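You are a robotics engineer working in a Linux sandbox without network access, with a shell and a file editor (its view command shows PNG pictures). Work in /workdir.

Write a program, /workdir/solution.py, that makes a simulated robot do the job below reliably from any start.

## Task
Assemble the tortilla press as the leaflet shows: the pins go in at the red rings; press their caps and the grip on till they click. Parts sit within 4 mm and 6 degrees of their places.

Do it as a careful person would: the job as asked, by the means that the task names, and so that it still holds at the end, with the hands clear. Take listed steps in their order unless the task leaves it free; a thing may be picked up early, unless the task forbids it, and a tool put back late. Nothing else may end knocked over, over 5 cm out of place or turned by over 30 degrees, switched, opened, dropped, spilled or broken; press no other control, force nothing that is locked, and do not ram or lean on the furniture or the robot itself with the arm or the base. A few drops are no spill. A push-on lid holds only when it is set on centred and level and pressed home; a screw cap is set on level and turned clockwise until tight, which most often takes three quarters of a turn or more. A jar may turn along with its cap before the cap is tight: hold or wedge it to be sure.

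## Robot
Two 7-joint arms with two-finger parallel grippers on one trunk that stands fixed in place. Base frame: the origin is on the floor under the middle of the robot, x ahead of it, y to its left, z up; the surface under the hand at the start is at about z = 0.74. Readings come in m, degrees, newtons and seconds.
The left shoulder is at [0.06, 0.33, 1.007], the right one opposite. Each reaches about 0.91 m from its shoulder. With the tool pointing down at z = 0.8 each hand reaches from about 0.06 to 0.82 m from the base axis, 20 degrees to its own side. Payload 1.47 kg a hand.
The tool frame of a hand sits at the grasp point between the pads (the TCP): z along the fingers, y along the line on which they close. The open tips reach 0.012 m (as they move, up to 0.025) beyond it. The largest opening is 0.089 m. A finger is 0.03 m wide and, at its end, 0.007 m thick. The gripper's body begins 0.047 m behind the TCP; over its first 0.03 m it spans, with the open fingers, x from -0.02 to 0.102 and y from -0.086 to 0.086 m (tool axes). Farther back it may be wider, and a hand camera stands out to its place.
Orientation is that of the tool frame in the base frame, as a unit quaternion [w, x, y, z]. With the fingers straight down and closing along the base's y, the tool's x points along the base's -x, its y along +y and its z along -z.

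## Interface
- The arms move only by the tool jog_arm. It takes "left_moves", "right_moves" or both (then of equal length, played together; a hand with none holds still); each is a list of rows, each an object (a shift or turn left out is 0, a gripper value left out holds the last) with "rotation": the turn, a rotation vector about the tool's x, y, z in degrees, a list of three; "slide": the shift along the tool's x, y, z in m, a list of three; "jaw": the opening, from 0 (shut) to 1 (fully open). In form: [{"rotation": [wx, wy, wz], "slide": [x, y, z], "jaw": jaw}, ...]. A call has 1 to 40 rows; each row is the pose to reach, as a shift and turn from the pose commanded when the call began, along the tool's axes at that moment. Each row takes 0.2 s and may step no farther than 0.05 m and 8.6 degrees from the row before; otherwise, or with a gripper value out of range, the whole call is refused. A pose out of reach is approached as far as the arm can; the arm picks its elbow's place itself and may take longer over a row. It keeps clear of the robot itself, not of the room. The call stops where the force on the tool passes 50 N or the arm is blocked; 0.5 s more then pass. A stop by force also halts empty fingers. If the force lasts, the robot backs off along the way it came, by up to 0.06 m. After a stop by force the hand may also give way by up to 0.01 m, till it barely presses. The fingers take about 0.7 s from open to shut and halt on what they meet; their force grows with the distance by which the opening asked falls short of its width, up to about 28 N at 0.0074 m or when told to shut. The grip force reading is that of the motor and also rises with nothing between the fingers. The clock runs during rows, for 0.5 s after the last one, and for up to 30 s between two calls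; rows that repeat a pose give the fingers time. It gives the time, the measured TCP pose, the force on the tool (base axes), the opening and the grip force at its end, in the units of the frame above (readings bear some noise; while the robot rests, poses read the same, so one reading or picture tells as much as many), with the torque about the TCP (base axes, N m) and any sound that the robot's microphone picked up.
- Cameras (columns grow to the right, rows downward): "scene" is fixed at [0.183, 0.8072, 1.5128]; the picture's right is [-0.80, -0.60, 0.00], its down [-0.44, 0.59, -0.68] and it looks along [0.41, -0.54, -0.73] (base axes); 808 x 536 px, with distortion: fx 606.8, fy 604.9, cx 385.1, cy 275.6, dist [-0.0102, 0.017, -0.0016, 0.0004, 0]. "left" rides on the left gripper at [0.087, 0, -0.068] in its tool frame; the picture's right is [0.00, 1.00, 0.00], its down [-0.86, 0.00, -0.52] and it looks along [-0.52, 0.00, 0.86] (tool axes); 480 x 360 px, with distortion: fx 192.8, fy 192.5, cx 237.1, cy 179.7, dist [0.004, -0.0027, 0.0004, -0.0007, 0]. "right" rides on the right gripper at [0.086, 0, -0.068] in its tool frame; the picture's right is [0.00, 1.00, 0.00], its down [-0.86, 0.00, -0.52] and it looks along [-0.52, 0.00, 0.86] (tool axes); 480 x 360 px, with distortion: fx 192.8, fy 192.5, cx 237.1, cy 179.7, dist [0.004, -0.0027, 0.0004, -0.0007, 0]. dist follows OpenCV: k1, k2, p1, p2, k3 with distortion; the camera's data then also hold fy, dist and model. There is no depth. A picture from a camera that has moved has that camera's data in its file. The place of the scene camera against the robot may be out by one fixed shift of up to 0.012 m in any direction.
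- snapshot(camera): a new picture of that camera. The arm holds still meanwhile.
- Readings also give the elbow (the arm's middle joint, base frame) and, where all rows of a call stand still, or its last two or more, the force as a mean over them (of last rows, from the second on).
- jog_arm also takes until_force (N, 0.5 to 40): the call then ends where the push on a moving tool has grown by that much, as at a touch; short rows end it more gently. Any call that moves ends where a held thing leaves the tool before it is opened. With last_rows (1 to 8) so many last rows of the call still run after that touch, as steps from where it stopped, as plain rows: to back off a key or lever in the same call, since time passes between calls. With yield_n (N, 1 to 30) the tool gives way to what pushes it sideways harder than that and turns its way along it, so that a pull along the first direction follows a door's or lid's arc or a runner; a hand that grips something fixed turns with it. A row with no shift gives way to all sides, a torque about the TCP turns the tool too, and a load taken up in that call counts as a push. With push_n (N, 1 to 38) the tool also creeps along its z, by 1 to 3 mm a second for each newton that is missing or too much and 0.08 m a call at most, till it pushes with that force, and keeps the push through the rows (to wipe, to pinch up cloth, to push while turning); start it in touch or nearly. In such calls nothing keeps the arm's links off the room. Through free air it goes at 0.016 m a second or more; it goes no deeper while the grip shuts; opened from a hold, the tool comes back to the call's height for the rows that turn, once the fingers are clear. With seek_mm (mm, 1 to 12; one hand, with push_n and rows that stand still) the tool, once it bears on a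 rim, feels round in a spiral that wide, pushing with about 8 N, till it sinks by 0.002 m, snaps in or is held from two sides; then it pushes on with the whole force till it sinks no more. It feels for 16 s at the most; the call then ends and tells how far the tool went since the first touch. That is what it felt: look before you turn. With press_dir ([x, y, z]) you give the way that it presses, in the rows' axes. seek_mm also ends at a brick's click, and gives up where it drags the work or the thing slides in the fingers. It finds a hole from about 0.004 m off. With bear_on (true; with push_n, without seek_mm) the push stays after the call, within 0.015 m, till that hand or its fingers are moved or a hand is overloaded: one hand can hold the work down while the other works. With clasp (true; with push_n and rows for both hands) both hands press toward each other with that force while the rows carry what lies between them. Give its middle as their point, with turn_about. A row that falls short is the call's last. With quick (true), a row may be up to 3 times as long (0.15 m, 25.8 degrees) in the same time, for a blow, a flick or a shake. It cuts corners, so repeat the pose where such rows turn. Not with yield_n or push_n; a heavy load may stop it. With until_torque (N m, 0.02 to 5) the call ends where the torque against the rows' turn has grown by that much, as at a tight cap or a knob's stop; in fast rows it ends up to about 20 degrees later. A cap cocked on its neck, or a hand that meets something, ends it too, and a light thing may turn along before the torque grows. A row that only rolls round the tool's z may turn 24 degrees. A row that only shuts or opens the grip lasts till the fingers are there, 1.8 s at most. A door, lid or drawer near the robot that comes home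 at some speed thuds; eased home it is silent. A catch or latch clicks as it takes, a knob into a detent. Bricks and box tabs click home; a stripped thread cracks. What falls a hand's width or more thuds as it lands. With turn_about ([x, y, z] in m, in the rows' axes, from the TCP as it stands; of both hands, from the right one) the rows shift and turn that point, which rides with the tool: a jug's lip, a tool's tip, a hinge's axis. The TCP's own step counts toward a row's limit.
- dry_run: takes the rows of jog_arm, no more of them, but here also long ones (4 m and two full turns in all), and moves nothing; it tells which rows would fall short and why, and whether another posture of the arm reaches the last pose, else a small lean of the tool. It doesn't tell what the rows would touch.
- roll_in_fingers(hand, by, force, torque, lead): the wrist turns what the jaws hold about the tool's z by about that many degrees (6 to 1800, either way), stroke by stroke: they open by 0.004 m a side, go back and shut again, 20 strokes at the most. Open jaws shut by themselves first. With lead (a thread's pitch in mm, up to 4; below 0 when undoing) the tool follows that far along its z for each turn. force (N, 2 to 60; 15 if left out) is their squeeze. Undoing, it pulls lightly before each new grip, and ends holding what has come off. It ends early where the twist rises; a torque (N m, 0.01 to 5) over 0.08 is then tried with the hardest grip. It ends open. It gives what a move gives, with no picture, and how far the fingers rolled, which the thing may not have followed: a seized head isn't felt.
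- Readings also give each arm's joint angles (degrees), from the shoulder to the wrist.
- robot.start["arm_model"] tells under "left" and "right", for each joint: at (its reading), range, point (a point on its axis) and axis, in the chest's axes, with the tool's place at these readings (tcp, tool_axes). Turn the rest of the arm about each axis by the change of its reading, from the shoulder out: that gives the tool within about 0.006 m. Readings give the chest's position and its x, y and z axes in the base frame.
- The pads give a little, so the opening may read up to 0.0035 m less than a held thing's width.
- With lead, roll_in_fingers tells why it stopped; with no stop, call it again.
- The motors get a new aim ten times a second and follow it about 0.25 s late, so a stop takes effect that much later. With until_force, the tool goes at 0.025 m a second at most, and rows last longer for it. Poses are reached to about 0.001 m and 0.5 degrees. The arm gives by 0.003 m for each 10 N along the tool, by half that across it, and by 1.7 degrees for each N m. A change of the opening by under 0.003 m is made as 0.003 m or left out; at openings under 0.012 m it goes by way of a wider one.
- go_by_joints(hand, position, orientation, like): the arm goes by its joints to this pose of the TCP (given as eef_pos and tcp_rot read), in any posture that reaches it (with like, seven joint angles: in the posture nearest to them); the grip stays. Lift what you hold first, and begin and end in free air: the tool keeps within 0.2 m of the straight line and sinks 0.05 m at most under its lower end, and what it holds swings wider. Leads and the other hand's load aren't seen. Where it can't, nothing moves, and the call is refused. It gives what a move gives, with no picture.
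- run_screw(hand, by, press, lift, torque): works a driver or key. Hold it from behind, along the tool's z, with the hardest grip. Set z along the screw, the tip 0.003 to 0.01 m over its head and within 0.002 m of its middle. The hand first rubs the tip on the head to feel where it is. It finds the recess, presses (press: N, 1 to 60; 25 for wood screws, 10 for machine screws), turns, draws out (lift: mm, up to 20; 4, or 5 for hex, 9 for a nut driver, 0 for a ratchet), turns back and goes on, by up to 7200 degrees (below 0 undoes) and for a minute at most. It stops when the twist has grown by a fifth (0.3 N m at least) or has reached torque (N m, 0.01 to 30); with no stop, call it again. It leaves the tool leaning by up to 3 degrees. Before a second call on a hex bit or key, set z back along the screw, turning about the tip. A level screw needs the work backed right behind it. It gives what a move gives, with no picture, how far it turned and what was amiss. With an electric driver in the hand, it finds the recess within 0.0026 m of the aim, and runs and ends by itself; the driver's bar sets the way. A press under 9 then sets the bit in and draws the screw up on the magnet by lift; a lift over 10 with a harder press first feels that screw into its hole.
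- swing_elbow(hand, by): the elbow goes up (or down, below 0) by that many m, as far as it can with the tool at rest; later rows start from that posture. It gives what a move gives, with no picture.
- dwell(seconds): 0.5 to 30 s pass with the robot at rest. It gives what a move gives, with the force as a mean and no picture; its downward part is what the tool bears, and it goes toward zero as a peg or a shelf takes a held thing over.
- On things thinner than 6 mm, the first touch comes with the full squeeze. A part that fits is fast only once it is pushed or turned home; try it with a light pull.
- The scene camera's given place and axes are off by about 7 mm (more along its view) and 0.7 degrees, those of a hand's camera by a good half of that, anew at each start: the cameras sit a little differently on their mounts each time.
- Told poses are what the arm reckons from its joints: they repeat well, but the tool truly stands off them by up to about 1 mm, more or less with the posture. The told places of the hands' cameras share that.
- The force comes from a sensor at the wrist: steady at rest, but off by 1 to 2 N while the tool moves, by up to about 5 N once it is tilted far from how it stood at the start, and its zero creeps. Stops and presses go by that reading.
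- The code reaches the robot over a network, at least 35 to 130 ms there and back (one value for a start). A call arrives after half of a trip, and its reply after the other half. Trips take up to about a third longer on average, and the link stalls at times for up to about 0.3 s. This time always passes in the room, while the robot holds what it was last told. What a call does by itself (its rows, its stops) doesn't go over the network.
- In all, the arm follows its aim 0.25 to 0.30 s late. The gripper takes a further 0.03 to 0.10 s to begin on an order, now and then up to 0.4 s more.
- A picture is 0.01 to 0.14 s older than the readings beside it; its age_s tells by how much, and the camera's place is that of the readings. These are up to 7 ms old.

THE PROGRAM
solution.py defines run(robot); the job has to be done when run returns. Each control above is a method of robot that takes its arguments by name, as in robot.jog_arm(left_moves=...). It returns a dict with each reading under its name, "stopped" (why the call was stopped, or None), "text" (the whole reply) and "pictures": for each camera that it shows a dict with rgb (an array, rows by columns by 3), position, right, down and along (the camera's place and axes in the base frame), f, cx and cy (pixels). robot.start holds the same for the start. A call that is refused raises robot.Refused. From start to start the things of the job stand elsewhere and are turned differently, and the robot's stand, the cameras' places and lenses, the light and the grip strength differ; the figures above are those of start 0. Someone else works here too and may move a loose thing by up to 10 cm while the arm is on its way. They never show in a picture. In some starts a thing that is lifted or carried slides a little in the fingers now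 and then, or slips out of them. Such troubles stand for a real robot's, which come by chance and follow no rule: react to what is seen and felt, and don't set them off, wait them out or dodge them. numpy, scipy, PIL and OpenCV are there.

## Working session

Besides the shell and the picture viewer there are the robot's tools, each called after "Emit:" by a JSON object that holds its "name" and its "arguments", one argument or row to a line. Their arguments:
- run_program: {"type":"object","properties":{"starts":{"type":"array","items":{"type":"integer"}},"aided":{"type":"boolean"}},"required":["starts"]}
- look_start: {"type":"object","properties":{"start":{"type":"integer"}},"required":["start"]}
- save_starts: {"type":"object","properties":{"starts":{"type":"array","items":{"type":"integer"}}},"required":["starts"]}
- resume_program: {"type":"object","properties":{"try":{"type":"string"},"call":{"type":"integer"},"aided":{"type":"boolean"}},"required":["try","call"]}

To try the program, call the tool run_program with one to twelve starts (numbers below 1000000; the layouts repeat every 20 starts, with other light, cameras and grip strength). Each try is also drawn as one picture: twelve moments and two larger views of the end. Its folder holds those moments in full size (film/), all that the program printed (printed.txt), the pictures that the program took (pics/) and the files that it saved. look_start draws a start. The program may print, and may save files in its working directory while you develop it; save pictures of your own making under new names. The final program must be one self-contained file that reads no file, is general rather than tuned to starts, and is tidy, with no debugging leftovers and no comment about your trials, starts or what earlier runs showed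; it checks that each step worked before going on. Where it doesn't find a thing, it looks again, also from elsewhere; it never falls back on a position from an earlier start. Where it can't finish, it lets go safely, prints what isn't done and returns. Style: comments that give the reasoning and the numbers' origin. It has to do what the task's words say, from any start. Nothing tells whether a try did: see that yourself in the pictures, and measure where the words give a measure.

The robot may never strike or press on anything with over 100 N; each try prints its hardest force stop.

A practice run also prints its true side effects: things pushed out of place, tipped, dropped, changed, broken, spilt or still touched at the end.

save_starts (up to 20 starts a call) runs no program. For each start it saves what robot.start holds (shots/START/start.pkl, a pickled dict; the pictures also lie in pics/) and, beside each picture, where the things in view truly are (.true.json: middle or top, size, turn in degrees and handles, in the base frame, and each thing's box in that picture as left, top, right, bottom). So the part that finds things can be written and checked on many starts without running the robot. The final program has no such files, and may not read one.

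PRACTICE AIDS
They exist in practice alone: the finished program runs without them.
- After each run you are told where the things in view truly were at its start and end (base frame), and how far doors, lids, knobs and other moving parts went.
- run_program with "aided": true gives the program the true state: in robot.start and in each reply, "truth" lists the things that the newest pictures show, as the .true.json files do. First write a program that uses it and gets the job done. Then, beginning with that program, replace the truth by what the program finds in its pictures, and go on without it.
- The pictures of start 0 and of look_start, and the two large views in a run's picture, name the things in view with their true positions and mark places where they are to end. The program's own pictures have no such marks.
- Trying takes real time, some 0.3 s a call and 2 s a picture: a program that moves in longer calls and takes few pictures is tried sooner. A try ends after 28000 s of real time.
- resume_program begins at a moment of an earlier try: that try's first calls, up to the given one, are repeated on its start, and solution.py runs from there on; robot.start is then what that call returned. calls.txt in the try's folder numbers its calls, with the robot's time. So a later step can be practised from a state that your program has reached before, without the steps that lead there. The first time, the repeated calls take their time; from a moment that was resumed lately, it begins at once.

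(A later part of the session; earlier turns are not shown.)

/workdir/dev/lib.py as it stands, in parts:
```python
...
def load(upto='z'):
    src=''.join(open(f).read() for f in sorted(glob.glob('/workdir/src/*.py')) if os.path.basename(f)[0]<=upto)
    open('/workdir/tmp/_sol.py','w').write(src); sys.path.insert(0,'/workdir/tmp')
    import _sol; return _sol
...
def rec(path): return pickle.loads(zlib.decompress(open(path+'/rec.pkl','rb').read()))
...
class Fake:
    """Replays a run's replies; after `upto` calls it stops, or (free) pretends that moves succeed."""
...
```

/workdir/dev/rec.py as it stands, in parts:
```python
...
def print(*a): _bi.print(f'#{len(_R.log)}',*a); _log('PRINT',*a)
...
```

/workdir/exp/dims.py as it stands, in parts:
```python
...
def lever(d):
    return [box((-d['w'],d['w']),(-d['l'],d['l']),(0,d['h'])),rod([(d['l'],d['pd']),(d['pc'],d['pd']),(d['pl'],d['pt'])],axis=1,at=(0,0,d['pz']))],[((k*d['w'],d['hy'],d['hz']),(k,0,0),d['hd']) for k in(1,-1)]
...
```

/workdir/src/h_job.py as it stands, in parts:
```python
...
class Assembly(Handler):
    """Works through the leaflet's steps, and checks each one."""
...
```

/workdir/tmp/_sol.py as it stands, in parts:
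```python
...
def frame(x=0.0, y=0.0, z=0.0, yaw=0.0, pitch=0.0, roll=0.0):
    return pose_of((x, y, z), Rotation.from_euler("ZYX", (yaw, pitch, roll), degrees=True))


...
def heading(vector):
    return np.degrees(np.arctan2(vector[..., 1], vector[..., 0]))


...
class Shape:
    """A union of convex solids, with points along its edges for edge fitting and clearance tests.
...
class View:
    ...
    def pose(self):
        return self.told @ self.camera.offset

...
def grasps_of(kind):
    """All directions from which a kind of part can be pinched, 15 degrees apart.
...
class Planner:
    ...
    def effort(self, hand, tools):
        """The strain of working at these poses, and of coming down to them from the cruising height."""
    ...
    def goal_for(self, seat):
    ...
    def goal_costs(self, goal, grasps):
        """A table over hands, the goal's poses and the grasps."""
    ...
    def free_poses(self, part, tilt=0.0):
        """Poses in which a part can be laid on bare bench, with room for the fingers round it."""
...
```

```bash
cd /workdir; ls dev exp; ls runs/028_start99; grep -l "state" dev/*.py exp/*.py | head -20; cat src/d_world.py
```

```text
dev:
build.sh
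chk.py
ed.py
lg.sh
lib.py
rec.py
resume.py
show.py
t1.py
t10.py
t11.py
t12.py
t13.py
t14.py
t15.py
t16.py
t2.py
t20.py
t21.py
t22.py
t23.py
t24.py
t25.py
t26.py
t27.py
t3.py
t30.py
t31.py
t32.py
t33.py
t34.py
t35.py
t36.py
t37.py
t38.py
t39.py
t4.py
t40.py
t41.py
t42.py
t43.py
t44.py
t45.py
t46.py
t47.py
t48.py
t5.py
t6.py
t7.py
t8.py
t9.py
x_drop.py
x_drop2.py
x_force.py
x_survey.py

exp:
col.py
col2.py
dims.py
e1.py
e2.py
fing.py
k1.py
lib0.py
vis0.py
calls.txt
film
film.png
fits.pkl
log.txt
pics
printed.txt
rec.pkl
solution.py
state0.pkl
state1.pkl
state2.pkl
state3.pkl
dev/lib.py
dev/rec.py
dev/resume.py
dev/t10.py
dev/t15.py
dev/t16.py
dev/t24.py
dev/t26.py
dev/t27.py
dev/t30.py
dev/t31.py
dev/t32.py
dev/t33.py
dev/t34.py
dev/t36.py
dev/t37.py
dev/t39.py
dev/t42.py
dev/t43.py
dev/t44.py

# ------------------------------------------------------------------------------------------- world

# In a good view a true pose reaches an agreement of 0.5 to 0.9, and a false one seldom passes 0.35.
# A grazing view past the fingers gives less, and can only bear out a pose that is already known.
SURE, CONVINCING, FAIR = 0.55, 0.4, 0.25
PLAIN = 0.12  # signs for a part's front: a nose or a bore in view gives over 0.2, and chance under 0.1


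class World:
    """Where everything is, as far as the pictures have shown it."""

    def __init__(self):
        pin, cap = pin_kind(), cap_kind()
        self.base, self.lid = Part("base", base_kind()), Part("lid", lid_kind())
        self.lever, self.grip = Part("lever", lever_kind()), Part("grip", grip_kind())
        self.pins, self.caps = [Part("pin", pin) for _ in "12"], [Part("cap", cap) for _ in "12"]
        self.parts = [self.base, self.lid, self.lever, self.grip, *self.pins, *self.caps]
        self.rest = Part("pin rest", rest_kind())
        self.mounted = []  # what rides on the base
        self.room = [(Shape([box((200, 1200), (-800, 1000), (-50, 0))], spacing=1), frame(z=BENCH))]
        self.inland = self.bare = None  # distances from the bench's edge, and from all that is not wood

    def things(self, *without):
        """The (shape, pose) of the parts and the pin rest, as far as they are known."""
        return [(part.shape, part.pose) for part in self.parts + [self.rest]
                if part.pose is not None and part not in without]

    def obstacles(self, *without):
        return self.things(*without) + self.room

    def map_room(self, views):
        """Find the bench top and the leaflet that stands on it."""
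        def hull_of(mask, share=1.0):
            """The hull of the largest patch, and of those with at least that share of its area."""
            mask = cv2.morphologyEx(mask.astype(np.uint8), cv2.MORPH_OPEN, np.ones((5, 5), np.uint8))
            patches = cv2.findContours(mask, cv2.RETR_EXTERNAL, cv2.CHAIN_APPROX_SIMPLE)[0]
            large = [p for p in patches if cv2.contourArea(p) >= share * max(map(cv2.contourArea, patches))]
            return cv2.convexHull(np.vstack(large)) if large else None

        def depth_in(mask):
            return cv2.distanceTransform(np.pad(mask, 1), cv2.DIST_L2, 5)[1:-1, 1:-1] * CELL

        wood = plan_view(views, "wood", BENCH)[0] > 0.5
        bench = hull_of(wood, 0.15)  # the base may cut the bare wood in two
        if bench is None:
            raise Setback("the bench is not to be seen")
        top = cv2.fillConvexPoly(np.zeros(PLAN.shape[:2], np.uint8), bench, 1)
        # A pipe runs up the back wall and stands 0.08 m into the bench: keep in front of that.
        wall = PLAN[bench[:, 0, 1].max(), 0, 0] - 0.085
        self.room[1:] = [(Shape([box((0, 300), (-800, 1000), (0, 800))], spacing=1), frame(wall, 0, BENCH))]
        sheet = hull_of((plan_view(views, "white", BENCH)[0] > 0.5) & (PLAN[..., 0] > wall - 0.3))
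        if sheet is not None:
            # The leaflet's foot is the longest side of the white patch that faces the robot.
            ends = cv2.approxPolyDP(sheet, 2, True)[:, 0, ::-1] * CELL + PLAN[0, 0]
            sides = [(a, b) for a, b in zip(ends, np.roll(ends, 1, axis=0))
                     if abs(b[0] - a[0]) < 0.6 * abs(b[1] - a[1]) and a[0] + b[0] < 2 * ends[:, 0].mean()]
            if sides:
                a, b = sorted(max(sides, key=lambda side: norm(side[1] - side[0])), key=lambda end: end[1])
                half = norm(b - a) / MM / 2
                span = (min(-half, half - 420) if half < 180 else -half) - 10, max(half, 420 - half) + 10
                # It is an A3 sheet, 265 mm high, that leans back by at least 100 mm.
                wedge = np.vstack([box((0, 250), span, (0,)), box((100, 130), span, (270,))])
                pose = frame(*(a + b) / 2, BENCH, heading(b - a) - 90)
                self.room.append((Shape([wedge], spacing=0.02), pose))
        points = np.dstack([PLAN, np.full(PLAN.shape[:2], BENCH + 0.002)])
        for shape, pose in self.room[1:]:
            top[shape.distance(carry(inv(pose), points)) < 0] = 0
        self.inland = depth_in(top)
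        self.bare = depth_in(top & cv2.medianBlur(wood.astype(np.uint8), 9))  # the median drops plank joints

    def relief(self, part):
        """The height of what a part could lie on, over the plan."""
        heights = np.full(PLAN.shape[:2], BENCH, np.float32)
        solids = [carry(other.pose, solid) for other in (self.base, self.lid, self.lever)
                  if other.pose is not None and other is not part and not other.hand
                  for solid in other.shape.solids]
        for solid in sorted(solids, key=lambda corners: corners[:, 2].max()):
            outline = cv2.convexHull(cell_of(solid)[:, ::-1].round().astype(np.int32))
            cv2.fillConvexPoly(heights, outline, float(solid[:, 2].max()))
        return heights

    def riders(self, part, pose):
        """The parts that would go along with `part` to a new pose, and where they would be."""
        if part is not self.base:
            return {}
        return {rider: pose @ inv(part.pose) @ rider.pose for rider in self.mounted if not rider.hand}

    def put(self, part, pose):
        for moved, its_pose in {part: pose, **self.riders(part, pose)}.items():
            moved.pose = moved.last_pose = its_pose

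    def nose_fit(self, part, pose, views):
        """How well the nose alone agrees; the whole of a part fits nearly as well the wrong way round."""
        kind = part.kind
        return agreement(kind.nose, pose, views, self.things(part) + [(kind.body, pose)]) if kind.nose else 0.0

    def best_fit(self, part, guesses, views, errors=on_level, count=3):
        """Fit from each guess, in the `count` views that show it best; the best (agreement, pose)."""
        results = [(0.0, 0.0, None)]
        for guess in guesses:
            riders = self.riders(part, guess)
            others = self.things(part, *riders) + [(rider.shape, pose) for rider, pose in riders.items()]
            inside = carry(guess, part.kind.inside)
            worth = [view.shows(inside, others).mean() ** 2 / norm(view.eye - guess[:3, 3]) for view in views]
            chosen = [views[k] for k in np.argsort(worth)[::-1][:count] if worth[k] > 0]
            if chosen:
                pose = fit_pose(part, guess, errors(guess), chosen, others)
                fit = agreement(part, pose, chosen, others)
                bonus = 0.5 * self.nose_fit(part, pose, views) if len(guesses) > 1 else 0
                results.append((fit + bonus, fit, pose))
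        return max(results, key=lambda result: result[0])[1:]

    def refit(self, part, guess, views, firm, loose):
        """Fit with small errors, unless the views plainly say that the part has shifted by large ones."""
        near = self.best_fit(part, [guess], views, lambda _: firm)
        far = self.best_fit(part, [guess], views, lambda _: loose) if near[0] < SURE else near
        if far[1] is not None and far[0] < SURE and apart(guess, far[1])[0] > 4 * MM:  # it may be farther still
            far = max(far, self.best_fit(part, [far[1]], views, lambda _: loose), key=lambda result: result[0])
        return far if far[0] > max(near[0] + 0.08, FAIR) else near

    def search(self, part, views, count=3, least=CONVINCING):
        """Find a loose part anywhere on the bench, with at least that agreement. Returns whether it was found."""
        if not views:
            return False
        kind, family = part.kind, {"grey": "dark"}
        outlines, colour = kind.outlines, kind.colour
        if part is self.base and self.lid in self.mounted:  # the lid hides the base's plate
            outlines, colour = [([np.eye(4)], PLATE_TOP + 17, self.lid.kind.outlines[0][2])], "tan"
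        others = [other for other in self.parts if other is not part and other.pose is not None
                  and not (part is self.base and other in self.mounted)]
        alike = [(other.shape, other.pose) for other in others
                 if family.get(other.kind.colour, other.kind.colour) == family.get(colour, colour)]
        relief = self.relief(part) if part is not self.base else np.full(PLAN.shape[:2], BENCH)
        candidates = []
        for rests, height, rectangles in outlines:
            layer = plan_view(views, colour, relief + height * MM, alike)[0]
            for score, cell, yaw in outline_matches(layer, rectangles, self.inland > 0.005, 8):
                # Other kits lie about at the far ends of the bench; this one is laid out round its base.
                stray = 0 if self.base.pose is None else ramp(norm(PLAN[cell] - self.base.pose[:2, 3]), 0.42, 0.55)
                guesses = [frame(*PLAN[cell], relief[cell], yaw + turn) @ rest
                           for turn in kind.turns for rest in (rests if part.fallen else rests[:1])]
                candidates.append((score * (1 - 0.3 * stray), 0.25 * stray, guesses))
        best, found, leading = least, None, 0
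        for score, doubt, guesses in sorted(candidates, key=lambda candidate: -candidate[0]):
            if score < leading * (0.85 if best > SURE else 0.6):
                break
            fit, pose = self.best_fit(part, guesses, views, count=count)
            fit -= doubt
            middle = carry(pose, part.kind.inside.mean(0)) if fit > best else None
            if fit > best and all(other.shape.distance(carry(inv(other.pose), middle)) > 0 for other in others):
                best, found, leading = fit, pose, score
        if found is not None:
            self.put(part, found)
            part.front_known = part in self.pins
        return found is not None

    def recognise(self, part, views):
        """Measure a loose part where it is thought to be, or else search the views for it."""
        fit, pose = self.best_fit(part, [] if part.pose is None else [part.pose], views)
        unmoved = fit > FAIR and apart(part.pose, pose)[0] < 4 * MM
        front_known = part.front_known
        doubtful = fit < SURE and not (unmoved and part.fallen)  # the search knows only level poses
        if doubtful and self.search(part, views, least=max(CONVINCING, fit + 0.1)):
            # From above, a cap may fit better turned a quarter; the low views that found its bore know better.
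            if not (unmoved and front_known and part in self.caps and apart(part.pose, pose)[0] < 4 * MM):
                return True
            part.front_known = True
        if fit > CONVINCING or unmoved:
            self.put(part, pose)
        return fit > CONVINCING or unmoved

    def find_fallen(self, part, views, reach, least):
        """Find a part that fell within about `reach` of its last pose, however it lies, with at least that agreement.

        Poses are drawn at random and let down until they touch something. The 300 with the most edges
        in place then each take the best of some small changes, round by round, and the worse ones drop out.
        """
        if len(views) < 2:
            return False
        chance, size = np.random.default_rng(0), part.shape.high - part.shape.low
        edges = [StrayEdges(view, part.kind.colour, self.things(part)) for view in views]
        middle = frame(*part.shape.low + size / 2)
        scales = np.r_[1, 1, 1, 2 / np.sqrt(size @ size - size ** 2)]  # such turns move its corners as the shifts do

        def varied(poses, count, by):
            changes = twist(chance.normal(size=(count * len(poses), 6)) * by * scales).reshape(count, -1, 4, 4)
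            return poses @ middle @ changes @ inv(middle)

        def support(table, blur):
            return np.array([np.mean([stray.support(part.shape, row, blur) for stray in edges], 0) for row in table])

        poses = varied(np.tile(part.last_pose, (300, 1, 1)), 200, reach)
        points = carry(poses, np.vstack([part.shape.corners, part.kind.inside[::4]]))
        poses[..., 2, 3] += (read_plan(self.relief(part), points) - points[..., 2]).max(-1)
        poses = poses.reshape(-1, 4, 4)[np.argsort(-support(poses, 6), axis=None)[:300]]
        for change, count in ((5, 200), (4, 150), (3, 100), (3, 80), (2, 60), (2, 40), (1, 20), (1, 4)):
            table = np.vstack([poses[None], varied(poses, 6000 // len(poses), change * MM)])
            scores = support(table, change + 1)
            poses = table[scores.argmax(0), np.arange(len(poses))][np.argsort(-scores.max(0))[:count]]
        # In their own seats the edges of the lid and the lever run along known ones, and so are not stray.
        poses = [*poses, *(part.seat.target() @ frame(yaw=turn) for turn in (0, 180) if part.kind.nose)]
        fit, pose = self.best_fit(part, poses, views, lambda guess: spread(guess, guess, (3, 3, 3), (4, 4, 4)))
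        fit += self.nose_fit(part, pose, views) / 4 if fit else 0
        if fit > least:
            # Of the poses that look the same, the most upright one is taken.
            self.put(part, max((pose @ turn for turn in part.kind.symmetries), key=lambda same: same[2, 2]))
            part.front_known = part in self.pins
        return fit > least

    def front_signs(self, part, view):
        """Fit a part both ways round. Returns the agreement, both poses, and the signs for the first (+).

        The lid is told by its tongue and the lever by its peg. A cap or the grip has a chamfer at its
        rear, and a shade at its front: 0.9 or more in a cap's bore, about 0.4 in the grip's, and under
        0.25 on a closed end. A cap is as wide as it is long, so other headings are tried for it too.
        """
        turns = (0, 45, -45, 90) if part in self.caps else (0,)
        fit, pose = self.best_fit(part, [part.pose @ frame(yaw=turn) for turn in turns], [view])
        turned_fit, turned = self.best_fit(part, [] if pose is None else [pose @ frame(yaw=180)], [view])
        if max(fit, turned_fit) < (FAIR if part.fallen and part.kind.nose else CONVINCING) or turned is None:
            return 0.0, None, None, 0.0
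        if part.kind.nose:
            signs = self.nose_fit(part, pose, [view]) - self.nose_fit(part, turned, [view])
        else:
            shade = bore_shade(part, pose, view, self.things(part))
            signs = fit - turned_fit + (0 if shade is None else shade / 2 - 0.15)
        return max(fit, turned_fit), pose, turned, signs

    def take_stock(self, views):
        """Measure or find all loose parts, and the pin rest."""
        for part in self.parts:
            if part not in self.mounted and not part.hand:
                self.recognise(part, views)
        # The rest lies under the middle of a pin's shaft, 27 mm to one side.
        guesses = [frame(*carry(pin.pose, np.array([55, side, 0]) * MM)[:2], BENCH, heading(pin.pose[:, 0]))
                   for pin in self.pins if pin.pose is not None and pin not in self.mounted and not pin.hand
                   for side in (27, -27)]
        fit, pose = self.best_fit(self.rest, guesses, views)
        if fit > FAIR or self.rest.pose is None:
            self.rest.pose = pose
```

```bash
cd /workdir; cat dev/lib.py; cat dev/t44.py | head -50; cat dev/resume.py; sed -n 1,211p src/a_geometry.py | grep -n "def cheapest" -A28
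```

```text
import sys,glob,pickle,json,os,time
ns={}
def load(upto='z'):
    src=''.join(open(f).read() for f in sorted(glob.glob('/workdir/src/*.py')) if os.path.basename(f)[0]<=upto)
    open('/workdir/tmp/_sol.py','w').write(src); sys.path.insert(0,'/workdir/tmp')
    import _sol; return _sol
def truth(i):
    th={}
    for c in('scene','left','right'):
        for t in json.load(open(f'/workdir/shots/{i%20}/pics/000_{c}.true.json'))['things']: th[t['name'],tuple(t['centre'])]=t
    return list(th.values())
import numpy as np, cv2
def overlay(S,view,things,scale=3,extra=()):
    im=cv2.resize(np.clip(view.image,0,255).astype(np.uint8)[...,::-1],None,fx=scale,fy=scale,interpolation=cv2.INTER_CUBIC)
    for k,(sh,T) in enumerate(things):
        i=S.visible_edges(view,sh,T,[t for j,t in enumerate(things) if j!=k])
        for u in view.pixels(S.carry(T,sh.points[i])): cv2.circle(im,tuple(((u+.5)*scale-.5).round().astype(int)),1,(255,255,0),-1)
    for sh,T in extra:
        for u in view.pixels(S.carry(T,sh.points)): cv2.circle(im,tuple(((u+.5)*scale-.5).round().astype(int)),1,(255,0,255),-1)
    return im
NAMES={'base':'press base','lid':'press lid','lever':'press lever','grip':'lever grip','pin':'hinge pin','cap':'end cap','pin rest':'pin rest'}
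CENTRE={'lid':(0,.02,0),'lever':(0,.014,0),'pin':(.05,0,0)}; YAW={'pin':180,'cap':-99,'grip':-90}
def true_pose(S,name,t):
    z={'pin':.7603,'cap':.7505,'grip':.7525}.get(name,.74)
    return S.frame(*t['centre'][:2],z,t['yaw']+YAW.get(name,0))@S.frame(*-np.array(CENTRE.get(name,(0,0,0))))
def errors(S,w,i):
    out=[]
    for p in w.parts+[w.rest]:
        if p.pose is None: out.append(f'{p.name}:MISSING'); continue
        T=min((true_pose(S,p.name,t) for t in truth(i) if t['name']==NAMES[p.name]),key=lambda T:np.linalg.norm(T[:3,3]-p.pose[:3,3]))
        d=np.linalg.norm(T[:3,3]-p.pose[:3,3])*1000; a=S.wrap(S.heading(p.pose[:,0])-S.heading(T[:,0]))
        if p.name in('cap','grip','pin rest'): a=(a+90)%180-90
        out.append(f'{p.name[-4:]}:{d:.1f}/{a:.0f}'+('!!' if d>5 or abs(a)>(8 if p.name!='cap' else 99) else ''))
    return ' '.join(out)
import zlib
def rec(path): return pickle.loads(zlib.decompress(open(path+'/rec.pkl','rb').read()))
class _Stop(BaseException): pass
class Fake:
    """Replays a run's replies; after `upto` calls it stops, or (free) pretends that moves succeed."""
    class Refused(Exception): pass
    def __init__(s,start,log,upto): s.start,s.log,s.upto,s.n=start,log,upto,0
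    def __getattr__(s,name):
        def call(**k):
            if s.n>=s.upto or s.log[s.n][0]!=name: raise _Stop(name)
            s.n+=1; r=s.log[s.n-1][2]
            if isinstance(r,str): raise s.Refused(r)
            return r
        return call
def job_at(S,run,upto):
    """The state of a run after so many calls, as a job of the present code."""
    cache=f'/workdir/tmp/job_{run}_{upto}.pkl'; start,log=rec('/workdir/runs/'+run)
    if not os.path.exists(cache):
        src=open(f'/workdir/runs/{run}/solution.py').read().split('# ---- development recorder')[0]; ns={'print':lambda *a:None}; exec(src,ns)
        full=open(f'/workdir/runs/{run}/solution.py').read()
        if '_pick=Handler.pick' in full: exec(full[full.index('_pick=Handler.pick'):],ns)
        jobs=[]; init=ns['Assembly'].__init__
        def keep(self,robot): jobs.append(self); init(self,robot)
        ns['Assembly'].__init__=keep; f=Fake(start,log,upto)
        try: ns['run'](f)
        except _Stop: pass
        j=jobs[0]; w=j.world; assert f.n==upto,f.n
        pickle.dump(dict(parts=[{k:v for k,v in vars(p).items() if k not in('kind','shape')} for p in w.parts+[w.rest]],mounted=[w.parts.index(p) for p in w.mounted],cams={h:(c.offset,c.wood) for h,c in j.cameras.items()},
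             room=[(sh.solids,T) for sh,T in w.room],inland=w.inland,bare=w.bare,arms={k:v for k,v in vars(j.arms).items() if k!='robot'},busy=j.busy),open(cache,'wb'))
    st=pickle.load(open(cache,'rb')); job=S.Assembly(Fake(start,log,0)); w=job.world
    for p,d in zip(w.parts+[w.rest],st['parts']): vars(p).update(d)
    w.mounted=[w.parts[k] for k in st['mounted']]; vars(job.arms).update(st['arms']); job.busy=st['busy']
    for h,(o,wd) in st['cams'].items(): job.cameras[h].offset,job.cameras[h].wood=o,wd
    w.room=[(S.Shape(s,spacing=0.02 if k==2 else 1),T) for k,(s,T) in enumerate(st['room'])]; w.inland,w.bare=st['inland'],st['bare']; job.log=log
    return job
def view_at(S,job,n):
    name,k,r=job.log[n-1]; c=k['camera']; last=[x[2] for x in job.log[:n] if x[0] in('jog_arm','go_by_joints','swing_elbow') and not isinstance(x[2],str)][-1]; o=S.OTHER[c]
    w,x,y,z=last[o+'_tcp_rot']; return S.View(r['pictures'][c],job.cameras[c],last[c+'_width'],(S.hand_shape(last[o+'_width']),S.pose_of(last[o+'_eef_pos'],S.Rotation.from_quat([x,y,z,w]))))
def dd(S,T):
    sp,l=S.spin_and_lean(T); return f'{(T[:3,3]*1000).round().astype(int).tolist()} {sp:.0f}/{np.linalg.norm(l):.0f}'
def tp(S,s,o): w,x,y,z=s[o+'_tcp_rot']; return S.pose_of(s[o+'_eef_pos'],S.Rotation.from_quat([x,y,z,w]))
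def surveyed(S,run):
    """The survey of a recorded run, redone by the present code."""
    cache=f'/workdir/tmp/sv_{run}.pkl'
    if not os.path.exists(cache):
        s,log=rec('/workdir/runs/'+run); shots=[]; last=s
        for n,k,rr in log:
            if n in('jog_arm','go_by_joints') and not isinstance(rr,str): last=rr
            if n=='snapshot' and len(shots)<6: shots.append((k['camera'],rr['pictures'][k['camera']],tp(S,last,S.OTHER[k['camera']])))
        pickle.dump((s,shots),open(cache,'wb'))
    s,shots=pickle.load(open(cache,'rb'))
    class R: start=s
    job=S.Assembly(R); views=[S.View(p,job.cameras[c],.089,(S.hand_shape(.089),T)) for c,p,T in shots]
    job.sweep=lambda:views; job.locate=lambda p:None; job.survey(); return job,views
def cached(S,run):
    """(job with the cached survey result, views)"""
    s,shots=pickle.load(open(f'/workdir/tmp/sv_{run}.pkl','rb')); res=pickle.load(open(f'/workdir/tmp/svres_{run}.pkl','rb'))
    class R: start=s
    job=S.Assembly(R); w=job.world
    for h in S.SIDE: job.cameras[h].offset,job.cameras[h].wood=res['cams'][h]
    for p,T in zip(w.parts+[w.rest],res['poses']): p.pose=T
    return job,[S.View(p,job.cameras[c],.089,(S.hand_shape(.089),T)) for c,p,T in shots]
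def true_way(S,p,i):
    T=min((true_pose(S,p.name,t) for t in truth(i) if t['name']==NAMES[p.name]),key=lambda T:np.linalg.norm(T[:3,3]-p.pose[:3,3]))
    return p.pose@S.frame(yaw=90*round(S.heading((np.linalg.inv(p.pose)@T)[:,0])/90))
RUNS=lambda:sorted(os.path.basename(f)[6:-4] for f in glob.glob('/workdir/tmp/svres_*.pkl'))
def shots_after(run,tag):
    """Call numbers of the snapshots that follow a log line starting with tag, up to the next capital tag."""
    out=[]; on=False
    for l in open(f'/workdir/runs/{run}/log.txt'):
        if l.strip().startswith(tag): on=True
        elif l.strip()[:3].isupper() and l.strip()[0].isalpha(): on=False
        elif on and ' snap ' in l: out.append(int(l.split()[1]))
    return out
def view_in(S,run,n,_c={}):
    if _c.get('run')!=run: _c.update(run=run,log=rec('/workdir/runs/'+run)[1],st=pickle.load(open(f'/workdir/runs/{run}/state0.pkl','rb')),fits=pickle.load(open(f'/workdir/runs/{run}/fits.pkl','rb')))
    log=_c['log']; c=log[n-1][1]['camera']; cam=S.Camera(); cam.offset,cam.wood=_c['st']['cams'][c]
    last=[x[2] for x in log[:n] if x[0] in('jog_arm','go_by_joints','swing_elbow') and not isinstance(x[2],str)][-1]; o=S.OTHER[c]
    return S.View(log[n-1][2]['pictures'][c],cam,last[c+'_width'],(S.hand_shape(last[o+'_width']),tp(S,last,o))),[f for f in _c['fits'] if f[0]==n]
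import sys; sys.path.insert(0,'dev')
from lib import *
S=load('h')
for d in sorted(glob.glob('runs/01[1258]_*/state0.pkl')):
    st=pickle.load(open(d,'rb')); print(d[5:16],*[np.round(w,2) for o,w in st['cams'].values()],len(st['room']),int((st['inland']>0).sum()))
# resume.py RUN STEP [last_step]: writes tmp/resume_exp.py, which carries on from the state that RUN saved before STEP
import sys,pickle,zlib,base64
raw=open(f'runs/{sys.argv[1]}/state{sys.argv[2]}.pkl','rb').read(); st=pickle.loads(raw); last=int(sys.argv[3]) if len(sys.argv)>3 else 6
open('tmp/resume_exp.py','w').write(f"""
import base64 as _b64
def _experiment(robot):
    st=_pk.loads(_zl.decompress(_b64.b64decode({base64.b64encode(zlib.compress(raw,9))!r})))
    robot.start=dict(robot.start); robot.start['pictures']={{h:robot.snapshot(camera=h)['pictures'][h] for h in SIDE}}
    job=Assembly(robot); w=job.world
    for p,(T,k) in zip(w.parts+[w.rest],st['parts']): p.pose,p.front_known,p.last_place=T,k,None if T is None else T[:2,3]
    w.mounted=[w.parts[k] for k in st['mounted']]
    for h,(o,wd) in st['cams'].items(): job.cameras[h].offset,job.cameras[h].wood=o,wd
    w.room=[(Shape(s,spacing=0.02 if k==2 else 1),T) for k,(s,T) in enumerate(st['room'])]; w.inland,w.bare=st['inland']*np.float32(MM),st['bare']*np.float32(MM)
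    for seat in job.seats[st['step']:{last}+1]:
        if not job.complete(seat): break
""")
print('call',st['call'])
198:def cheapest(costs, extra, limit=np.inf, slack=0.0):
199-    """The least sum of a table of costs and a slow `extra(*index) -> (cost, result)`, and its result.
200-
201-    Once there is a result, entries that could beat it by no more than `slack` are passed over.
202-    """
203-    best = limit, None
204-    for flat in np.argsort(costs, axis=None):
205-        index = np.unravel_index(flat, costs.shape)
206-        if costs[index] + slack * (best[1] is not None) >= best[0]:
207-            break
208-        cost, result = extra(*index)
209-        if costs[index] + cost < best[0]:
210-            best = costs[index] + cost, result
211-    return best
```

```bash
cd /workdir; cat > dev/t49.py <<'E'
import sys; sys.path.insert(0,'dev')
from lib import *
S=load('h')
import pickle
run='028_start99'
def job_state(S,run,step):
    st=pickle.load(open(f'runs/{run}/state{step}.pkl','rb')); start,log=rec('runs/'+run)
    job=S.Assembly(Fake(start,log,0)); w=job.world
    for p,(T,k) in zip(w.parts+[w.rest],st['parts']): p.pose,p.front_known,p.last_pose=T,k,T
    w.mounted=[w.parts[k] for k in st['mounted']]
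    w.room=[(S.Shape(s,spacing=0.02 if k==2 else 1),T) for k,(s,T) in enumerate(st['room'])]; w.inland,w.bare=st['inland']*np.float32(S.MM),st['bare']*np.float32(S.MM)
    return job
if __name__=='__main__':
    job=job_state(S,run,3); w=job.world; P=job.planner; seat=job.seats[3]
    w.lever.pose=S.frame(0.788,-0.189,0.739,0)
    goal=P.goal_for(seat); typical=S.grasps_of(w.lever.kind)[0]
    gc=P.goal_costs(goal,typical); taking=np.array([P.effort(h,w.lever.pose@typical) for h in S.SIDE])
    print('goal',gc.min((1,2)),'taking',taking.min(1),'both',(gc[:,0]+taking).min(1))
    stages=P.free_poses(w.lever); print(len(stages)); print(sorted(set((tuple((T[:2,3]*1000).round().astype(int).tolist())) for T in stages)))
    there=np.array([P.effort(h,stages[:,None]@typical) for h in S.SIDE])
    legs=[(there+ends[:,None]).min((0,2)) for ends in (taking,gc.min(1))]
    for T,a,b in zip(stages,*legs): print((T[:2,3]*1000).round(),round(S.heading(T[:,0])),round(a,1),round(b,1))
E
python dev/t49.py 2>&1 | head -120
```

```text
goal [0.04470289 0.17829429] taking [inf inf] both [inf inf]
362
[(490, 290), (490, 320), (490, 350), (490, 380), (490, 410), (490, 440), (490, 470), (490, 500), (490, 530), (490, 560), (520, 320), (520, 350), (520, 380), (520, 410), (520, 440), (520, 470), (550, 290), (550, 320), (550, 350), (550, 380), (550, 410), (550, 440), (550, 470), (550, 500), (580, 260), (580, 290), (580, 320), (580, 350), (580, 410), (580, 440), (580, 470), (580, 500), (580, 530), (580, 560), (610, 260), (610, 290), (610, 320), (610, 350), (610, 440), (610, 470), (610, 500), (610, 530), (610, 560), (640, 260), (640, 290), (640, 320), (640, 350), (640, 470), (640, 500), (640, 530), (640, 560), (670, 260), (670, 290), (670, 320), (670, 350), (670, 380), (670, 470), (670, 500), (670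, 530), (670, 560), (700, 290), (700, 320), (700, 350), (700, 380), (700, 500), (700, 530), (700, 560), (730, -220), (730, -70), (730, 320), (730, 350), (730, 380), (730, 410), (730, 560), (760, -250), (760, -220), (760, -190), (760, -160), (760, -130), (760, -70), (760, 320), (760, 350), (760, 380), (760, 410), (760, 440), (760, 470), (760, 500), (760, 530), (760, 560), (760, 590), (760, 620), (790, -280), (790, -250), (790, -220), (790, -190), (790, -160), (790, -130), (790, -100), (790, -70), (790, 620), (790, 650), (820, -280), (820, -250), (820, -220), (820, -190), (820, -160), (820, -130), (820, -100), (820, -70), (850, -220), (850, -190), (850, -160), (850, -130), (850, -100), (850, -70), (880, -190), (880, -160), (880, -130), (880, -100), (880, -70)]
[490. 290.] 0 inf 0.1
[490. 320.] 0 inf 0.1
[490. 320.] 180 inf 0.1
[490. 350.] 0 inf 0.1
[490. 350.] 180 inf 0.1
[490. 380.] 0 inf 0.1
[490. 380.] 180 inf 0.1
[490. 410.] 0 inf 0.1
[490. 410.] 180 inf 0.1
[490. 440.] 0 inf 0.1
[490. 440.] 180 inf 0.1
[490. 470.] 0 inf 0.1
[490. 470.] 180 inf 0.1
[490. 500.] 0 inf 0.1
[490. 500.] 180 inf 0.1
[490. 530.] 0 inf 0.1
[490. 530.] 180 inf 0.1
[490. 560.] 180 inf 0.1
[520. 320.] 0 inf 0.1
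[520. 320.] 180 inf 0.1
[520. 350.] 0 inf 0.1
[520. 350.] 180 inf 0.1
[520. 380.] 0 inf 0.1
[520. 380.] 180 inf 0.1
[520. 410.] 0 inf 0.1
[520. 410.] 180 inf 0.1
[520. 440.] 0 inf 0.1
[520. 440.] 180 inf 0.1
[520. 470.] 180 inf 0.1
[550. 290.] 150 inf 0.1
[550. 320.] 0 inf 0.1
[550. 350.] 0 inf 0.1
[550. 350.] 30 inf 0.1
[550. 350.] 150 inf 0.1
[550. 350.] 180 inf 0.1
[550. 350.] -150 inf 0.1
[550. 350.] -30 inf 0.1
[550. 380.] 0 inf 0.1
[550. 380.] 30 inf 0.1
[550. 380.] 150 inf 0.1
[550. 380.] 180 inf 0.1
[550. 380.] -150 inf 0.1
[550. 380.] -30 inf 0.1
[550. 410.] 0 inf 0.1
[550. 410.] 30 inf 0.1
[550. 410.] 150 inf 0.2
[550. 410.] 180 inf 0.1
[550. 410.] -150 inf 0.1
[550. 410.] -30 inf 0.1
[550. 440.] 0 inf 0.1
[550. 440.] 30 inf 0.1
[550. 440.] 150 inf 0.2
[550. 440.] 180 inf 0.1
[550. 440.] -150 inf 0.1
[550. 440.] -30 inf 0.1
[550. 470.] 150 inf 0.2
[550. 470.] 180 inf 0.1
[550. 470.] -30 inf 0.1
[550. 500.] 30 inf 0.1
[580. 260.] 120 inf 0.4
[580. 260.] -90 inf 0.1
[580. 260.] -60 inf 0.1
[580. 290.] 120 inf 0.4
[580. 290.] -90 inf 0.1
[580. 290.] -60 inf 0.1
[580. 320.] 0 inf 0.1
[580. 320.] 60 inf 0.6
[580. 320.] 120 inf 0.5
[580. 320.] -120 inf 0.1
[580. 320.] -90 inf 0.1
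[580. 320.] -60 inf 0.1
[580. 350.] 0 inf 0.1
[580. 350.] 30 inf 0.1
[580. 350.] 60 inf 0.5
[580. 350.] 180 inf 0.1
[580. 350.] -150 inf 0.1
[580. 350.] -120 inf 0.1
[580. 350.] -90 inf 0.1
[580. 410.] 0 inf 0.1
[580. 410.] 150 inf 0.2
[580. 410.] 180 inf 0.1
[580. 410.] -30 inf 0.1
[580. 440.] 0 inf 0.1
[580. 440.] 120 inf 0.6
[580. 440.] 150 inf 0.2
[580. 440.] 180 inf 0.1
[580. 440.] -60 inf 0.1
[580. 440.] -30 inf 0.1
[580. 470.] 120 inf 0.6
[580. 470.] 150 inf 0.2
[580. 470.] 180 inf 0.1
[580. 470.] -90 inf 0.1
[580. 470.] -60 inf 0.1
[580. 470.] -30 inf 0.1
[580. 500.] 60 inf 0.2
[580. 500.] 120 inf 0.7
[580. 500.] -90 inf 0.1
[580. 500.] -60 inf 0.1
[580. 530.] 60 inf 0.2
[580. 530.] -120 inf 0.1
[580. 530.] -90 inf 0.1
[580. 560.] -90 inf 0.1
[610. 260.] 90 inf 0.7
[610. 260.] -90 inf 0.1
[610. 290.] 90 inf 0.7
[610. 290.] 120 inf 0.4
[610. 290.] -90 inf 0.1
[610. 290.] -60 inf 0.1
[610. 320.] 60 inf 0.5
[610. 320.] 90 inf 0.7
[610. 320.] 120 inf 0.5
[610. 320.] -120 inf 0.1
[610. 320.] -90 inf 0.1
[610. 320.] -60 inf 0.1
[610. 350.] 60 inf 0.5
[610. 350.] 90 inf 0.7
[610. 350.] -120 inf 0.1
```

```bash
cd /workdir; for d in runs/01[1-9]_* runs/02[0-9]_*; do grep -q _pick=Handler.pick $d/solution.py 2>/dev/null && continue; grep -h "^PRINT" $d/log.txt 2>/dev/null | grep -v "calls\|assembled" ; done | sed 's/PRINT //' | sort | uniq -c | sort -rn | head -50; ls runs | sed 's/_.*//' | uniq -c | tr '\n' ' '; grep -n "^def gap" -A22 src/a_geometry.py; cat dev/x_drop2.py
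```

```text
     25 lever: the lever slipped out of the fingers
     15 lid's pin: there is no way to take the pin
     12 lid: the lid slipped out of the fingers
      8 lid: the base is not to be found
      8 lid's pin: the lid's pin does not go in
      7 lever: there is no way to bring the lever to its place
      7 lever: the lever is not to be found
      7 Traceback (most recent call last):
      5 lid: the lid has moved
      5 lever: there is no way to take the lever
      5 lever: the fingers missed the lever
      5 lever's pin: the pin was not where it had been
      5 RESULT lever seated
      4 lever: the lever has moved
      3 lid's pin's cap: the cap is not where it was
      3 lever: the lever was not where it had been
      2 lid's pin: the pin was not where it had been
      2 lid's pin: the pin has moved
      2 lid's pin: it is not in its place
      2 lever: the lever is not where it was
      2 grip: the right arm finds no way to where it is needed
      2 grip: the grip does not go on
      2 Not done: lid's pin, lid's pin's cap, lever, lever's pin, lever's pin's cap, grip
      2 Not done: lever, lever's pin, lever's pin's cap, grip
      1 lid's pin: the fingers missed the pin
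      1 lid's pin's cap: the cap has moved
      1 lid's pin's cap: it is not in its place
      1 lever: the lever does not go in
      1 lever's pin: the pin has moved
      1 lever's pin's cap: the lever's pin's cap does not go on
      1 lever's pin's cap: it is not quite home
      1 grip: the left hand met something on its way
      1 RESULT False
      1 Not done: lid, lid's pin, lid's pin's cap, lever, lever's pin, lever's pin's cap, grip
      1 Not done: lid's pin, lid's pin's cap, lever, lever's pin, lever's pin's cap, grip, straightening
      1 Not done: lever, lever's pin, lever's pin's cap, grip, straightening
      1 DROP lid [640.0, 154.0, 922.0]
      1 DROP lid [631.0, 254.0, 921.0]
      1 DROP lid [620.0, 164.0, 922.0]
      1 DROP lid [598.0, 292.0, 922.0]
      1 DROP lid [584.0, 258.0, 923.0]
      1 DROP lid [548.0, 113.0, 923.0]
      1 DROP lever [651.0, 204.0, 906.0]
      1 DROP lever [643.0, 264.0, 908.0]
      1 DROP lever [624.0, 237.0, 907.0]
      1 DROP lever [616.0, 252.0, 906.0]
      1 DROP lever [602.0, 164.0, 905.0]
      1 DROP lever [581.0, 151.0, 905.0]
      1 DROP lever [570.0, 297.0, 907.0]
      1 DROP lever [565.0, 205.0, 907.0]
      1 002       1 003       1 004      12 005       2 006       2 007       2 008       4 009       8 010      12 011      12 012       8 013       6 014      12 015       6 016       6 017      12 018      12 027      12 028 173:def gap(shape, pose, obstacles, within=0.03):
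174-    """The least distance between a shape and (shape, pose) obstacles, counted up to `within`."""
175-    least = within
176-    for other, other_pose in obstacles:
177-        relative = inv(other_pose) @ pose
178-        corners = carry(relative, shape.corners)
179-        if (corners.min(0) > other.high + within).any() or (corners.max(0) < other.low - within).any():
180-            continue
181-        least = min(least, other.near(np.vstack([corners, carry(relative, shape.points)]), within).min(),
182-                    shape.near(carry(inv(relative), other.points), within).min())
183-    return least
184-
185-
186-def corner_gaps(shape, poses, obstacles, within=0.01):
187-    """A quick, hopeful version of gap for many poses at once, from the shape's corners alone."""
188-    corners = carry(poses, shape.corners)
189-    low, high = corners.reshape(-1, 3).min(0, initial=9), corners.reshape(-1, 3).max(0, initial=-9)
190-    least = np.full(poses.shape[:-2], within)
191-    for other, pose in obstacles:
192-        span = carry(pose, other.corners)
193-        if (span.min(0) < high + within).all() and (span.max(0) > low - within).all():
194-            least = np.minimum(least, other.near(carry(inv(pose), corners), within).min(-1))
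195-    return least
_mount=Assembly.mount
def _slipping(self,seat):
    if not hasattr(self,'_rng'): self._rng=np.random.default_rng(int(self.robot.start['pictures']['left']['rgb'].sum())%2**31); self._n={'lever':3}
    part=seat.part; r=self._rng
    if self._n.get(seat.name,0)>0:
        end=self.fetch(part,self.planner.goal_for(seat)); hand=part.hand; self._n[seat.name]-=1
        goal=shifted(end,-seat.stops[0]*seat.way)@part.grasp
        self.clear_away(OTHER[hand]); self.straight(hand,self.aloft(hand,self.arms.tool[hand]))
        path=self.route(hand,goal,self.arms.opening[hand],[])
        near=[k for k,T in enumerate(path) if norm((T-path[-1])[:2,3])<0.16]; k=int(r.choice(near))
        poses=[]; last=self.arms.tool[hand]
        for T in path[:k+3]:
            d,a=apart(last,T); c=int(max(d/0.035,a/7.5))+1; poses+=[between(last,T,(j+1)/c) for j in range(c)]; last=T
        if len(poses)>8: self.arms.follow(hand,poses[:-8]); poses=poses[-8:]
        rows=self.arms.rows(hand,poses); rows[max(0,len(rows)-2)]['jaw']=0.65
        self.arms.read(self.robot.jog_arm(**{hand+'_moves':rows})); self.arms.set_jaw(hand,0); seat.tries=1
        print('DROP',part.name,(self.arms.tool[hand][:3,3]*1000).round().tolist()); self.track()
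    _mount(self,seat)
Assembly.mount=_slipping
class _End(BaseException): pass
_attempt=Assembly.attempt
def _upto(self,seat):
    if seat.name=="lever's pin": raise _End
    _attempt(self,seat)
Assembly.attempt=_upto
def _experiment(robot):
    job=Assembly(robot); job.survey(); job.seats[2].checked=True
    try: print('RESULT',job.assemble())
    except _End: print('RESULT lever seated')
    job.leave()
```

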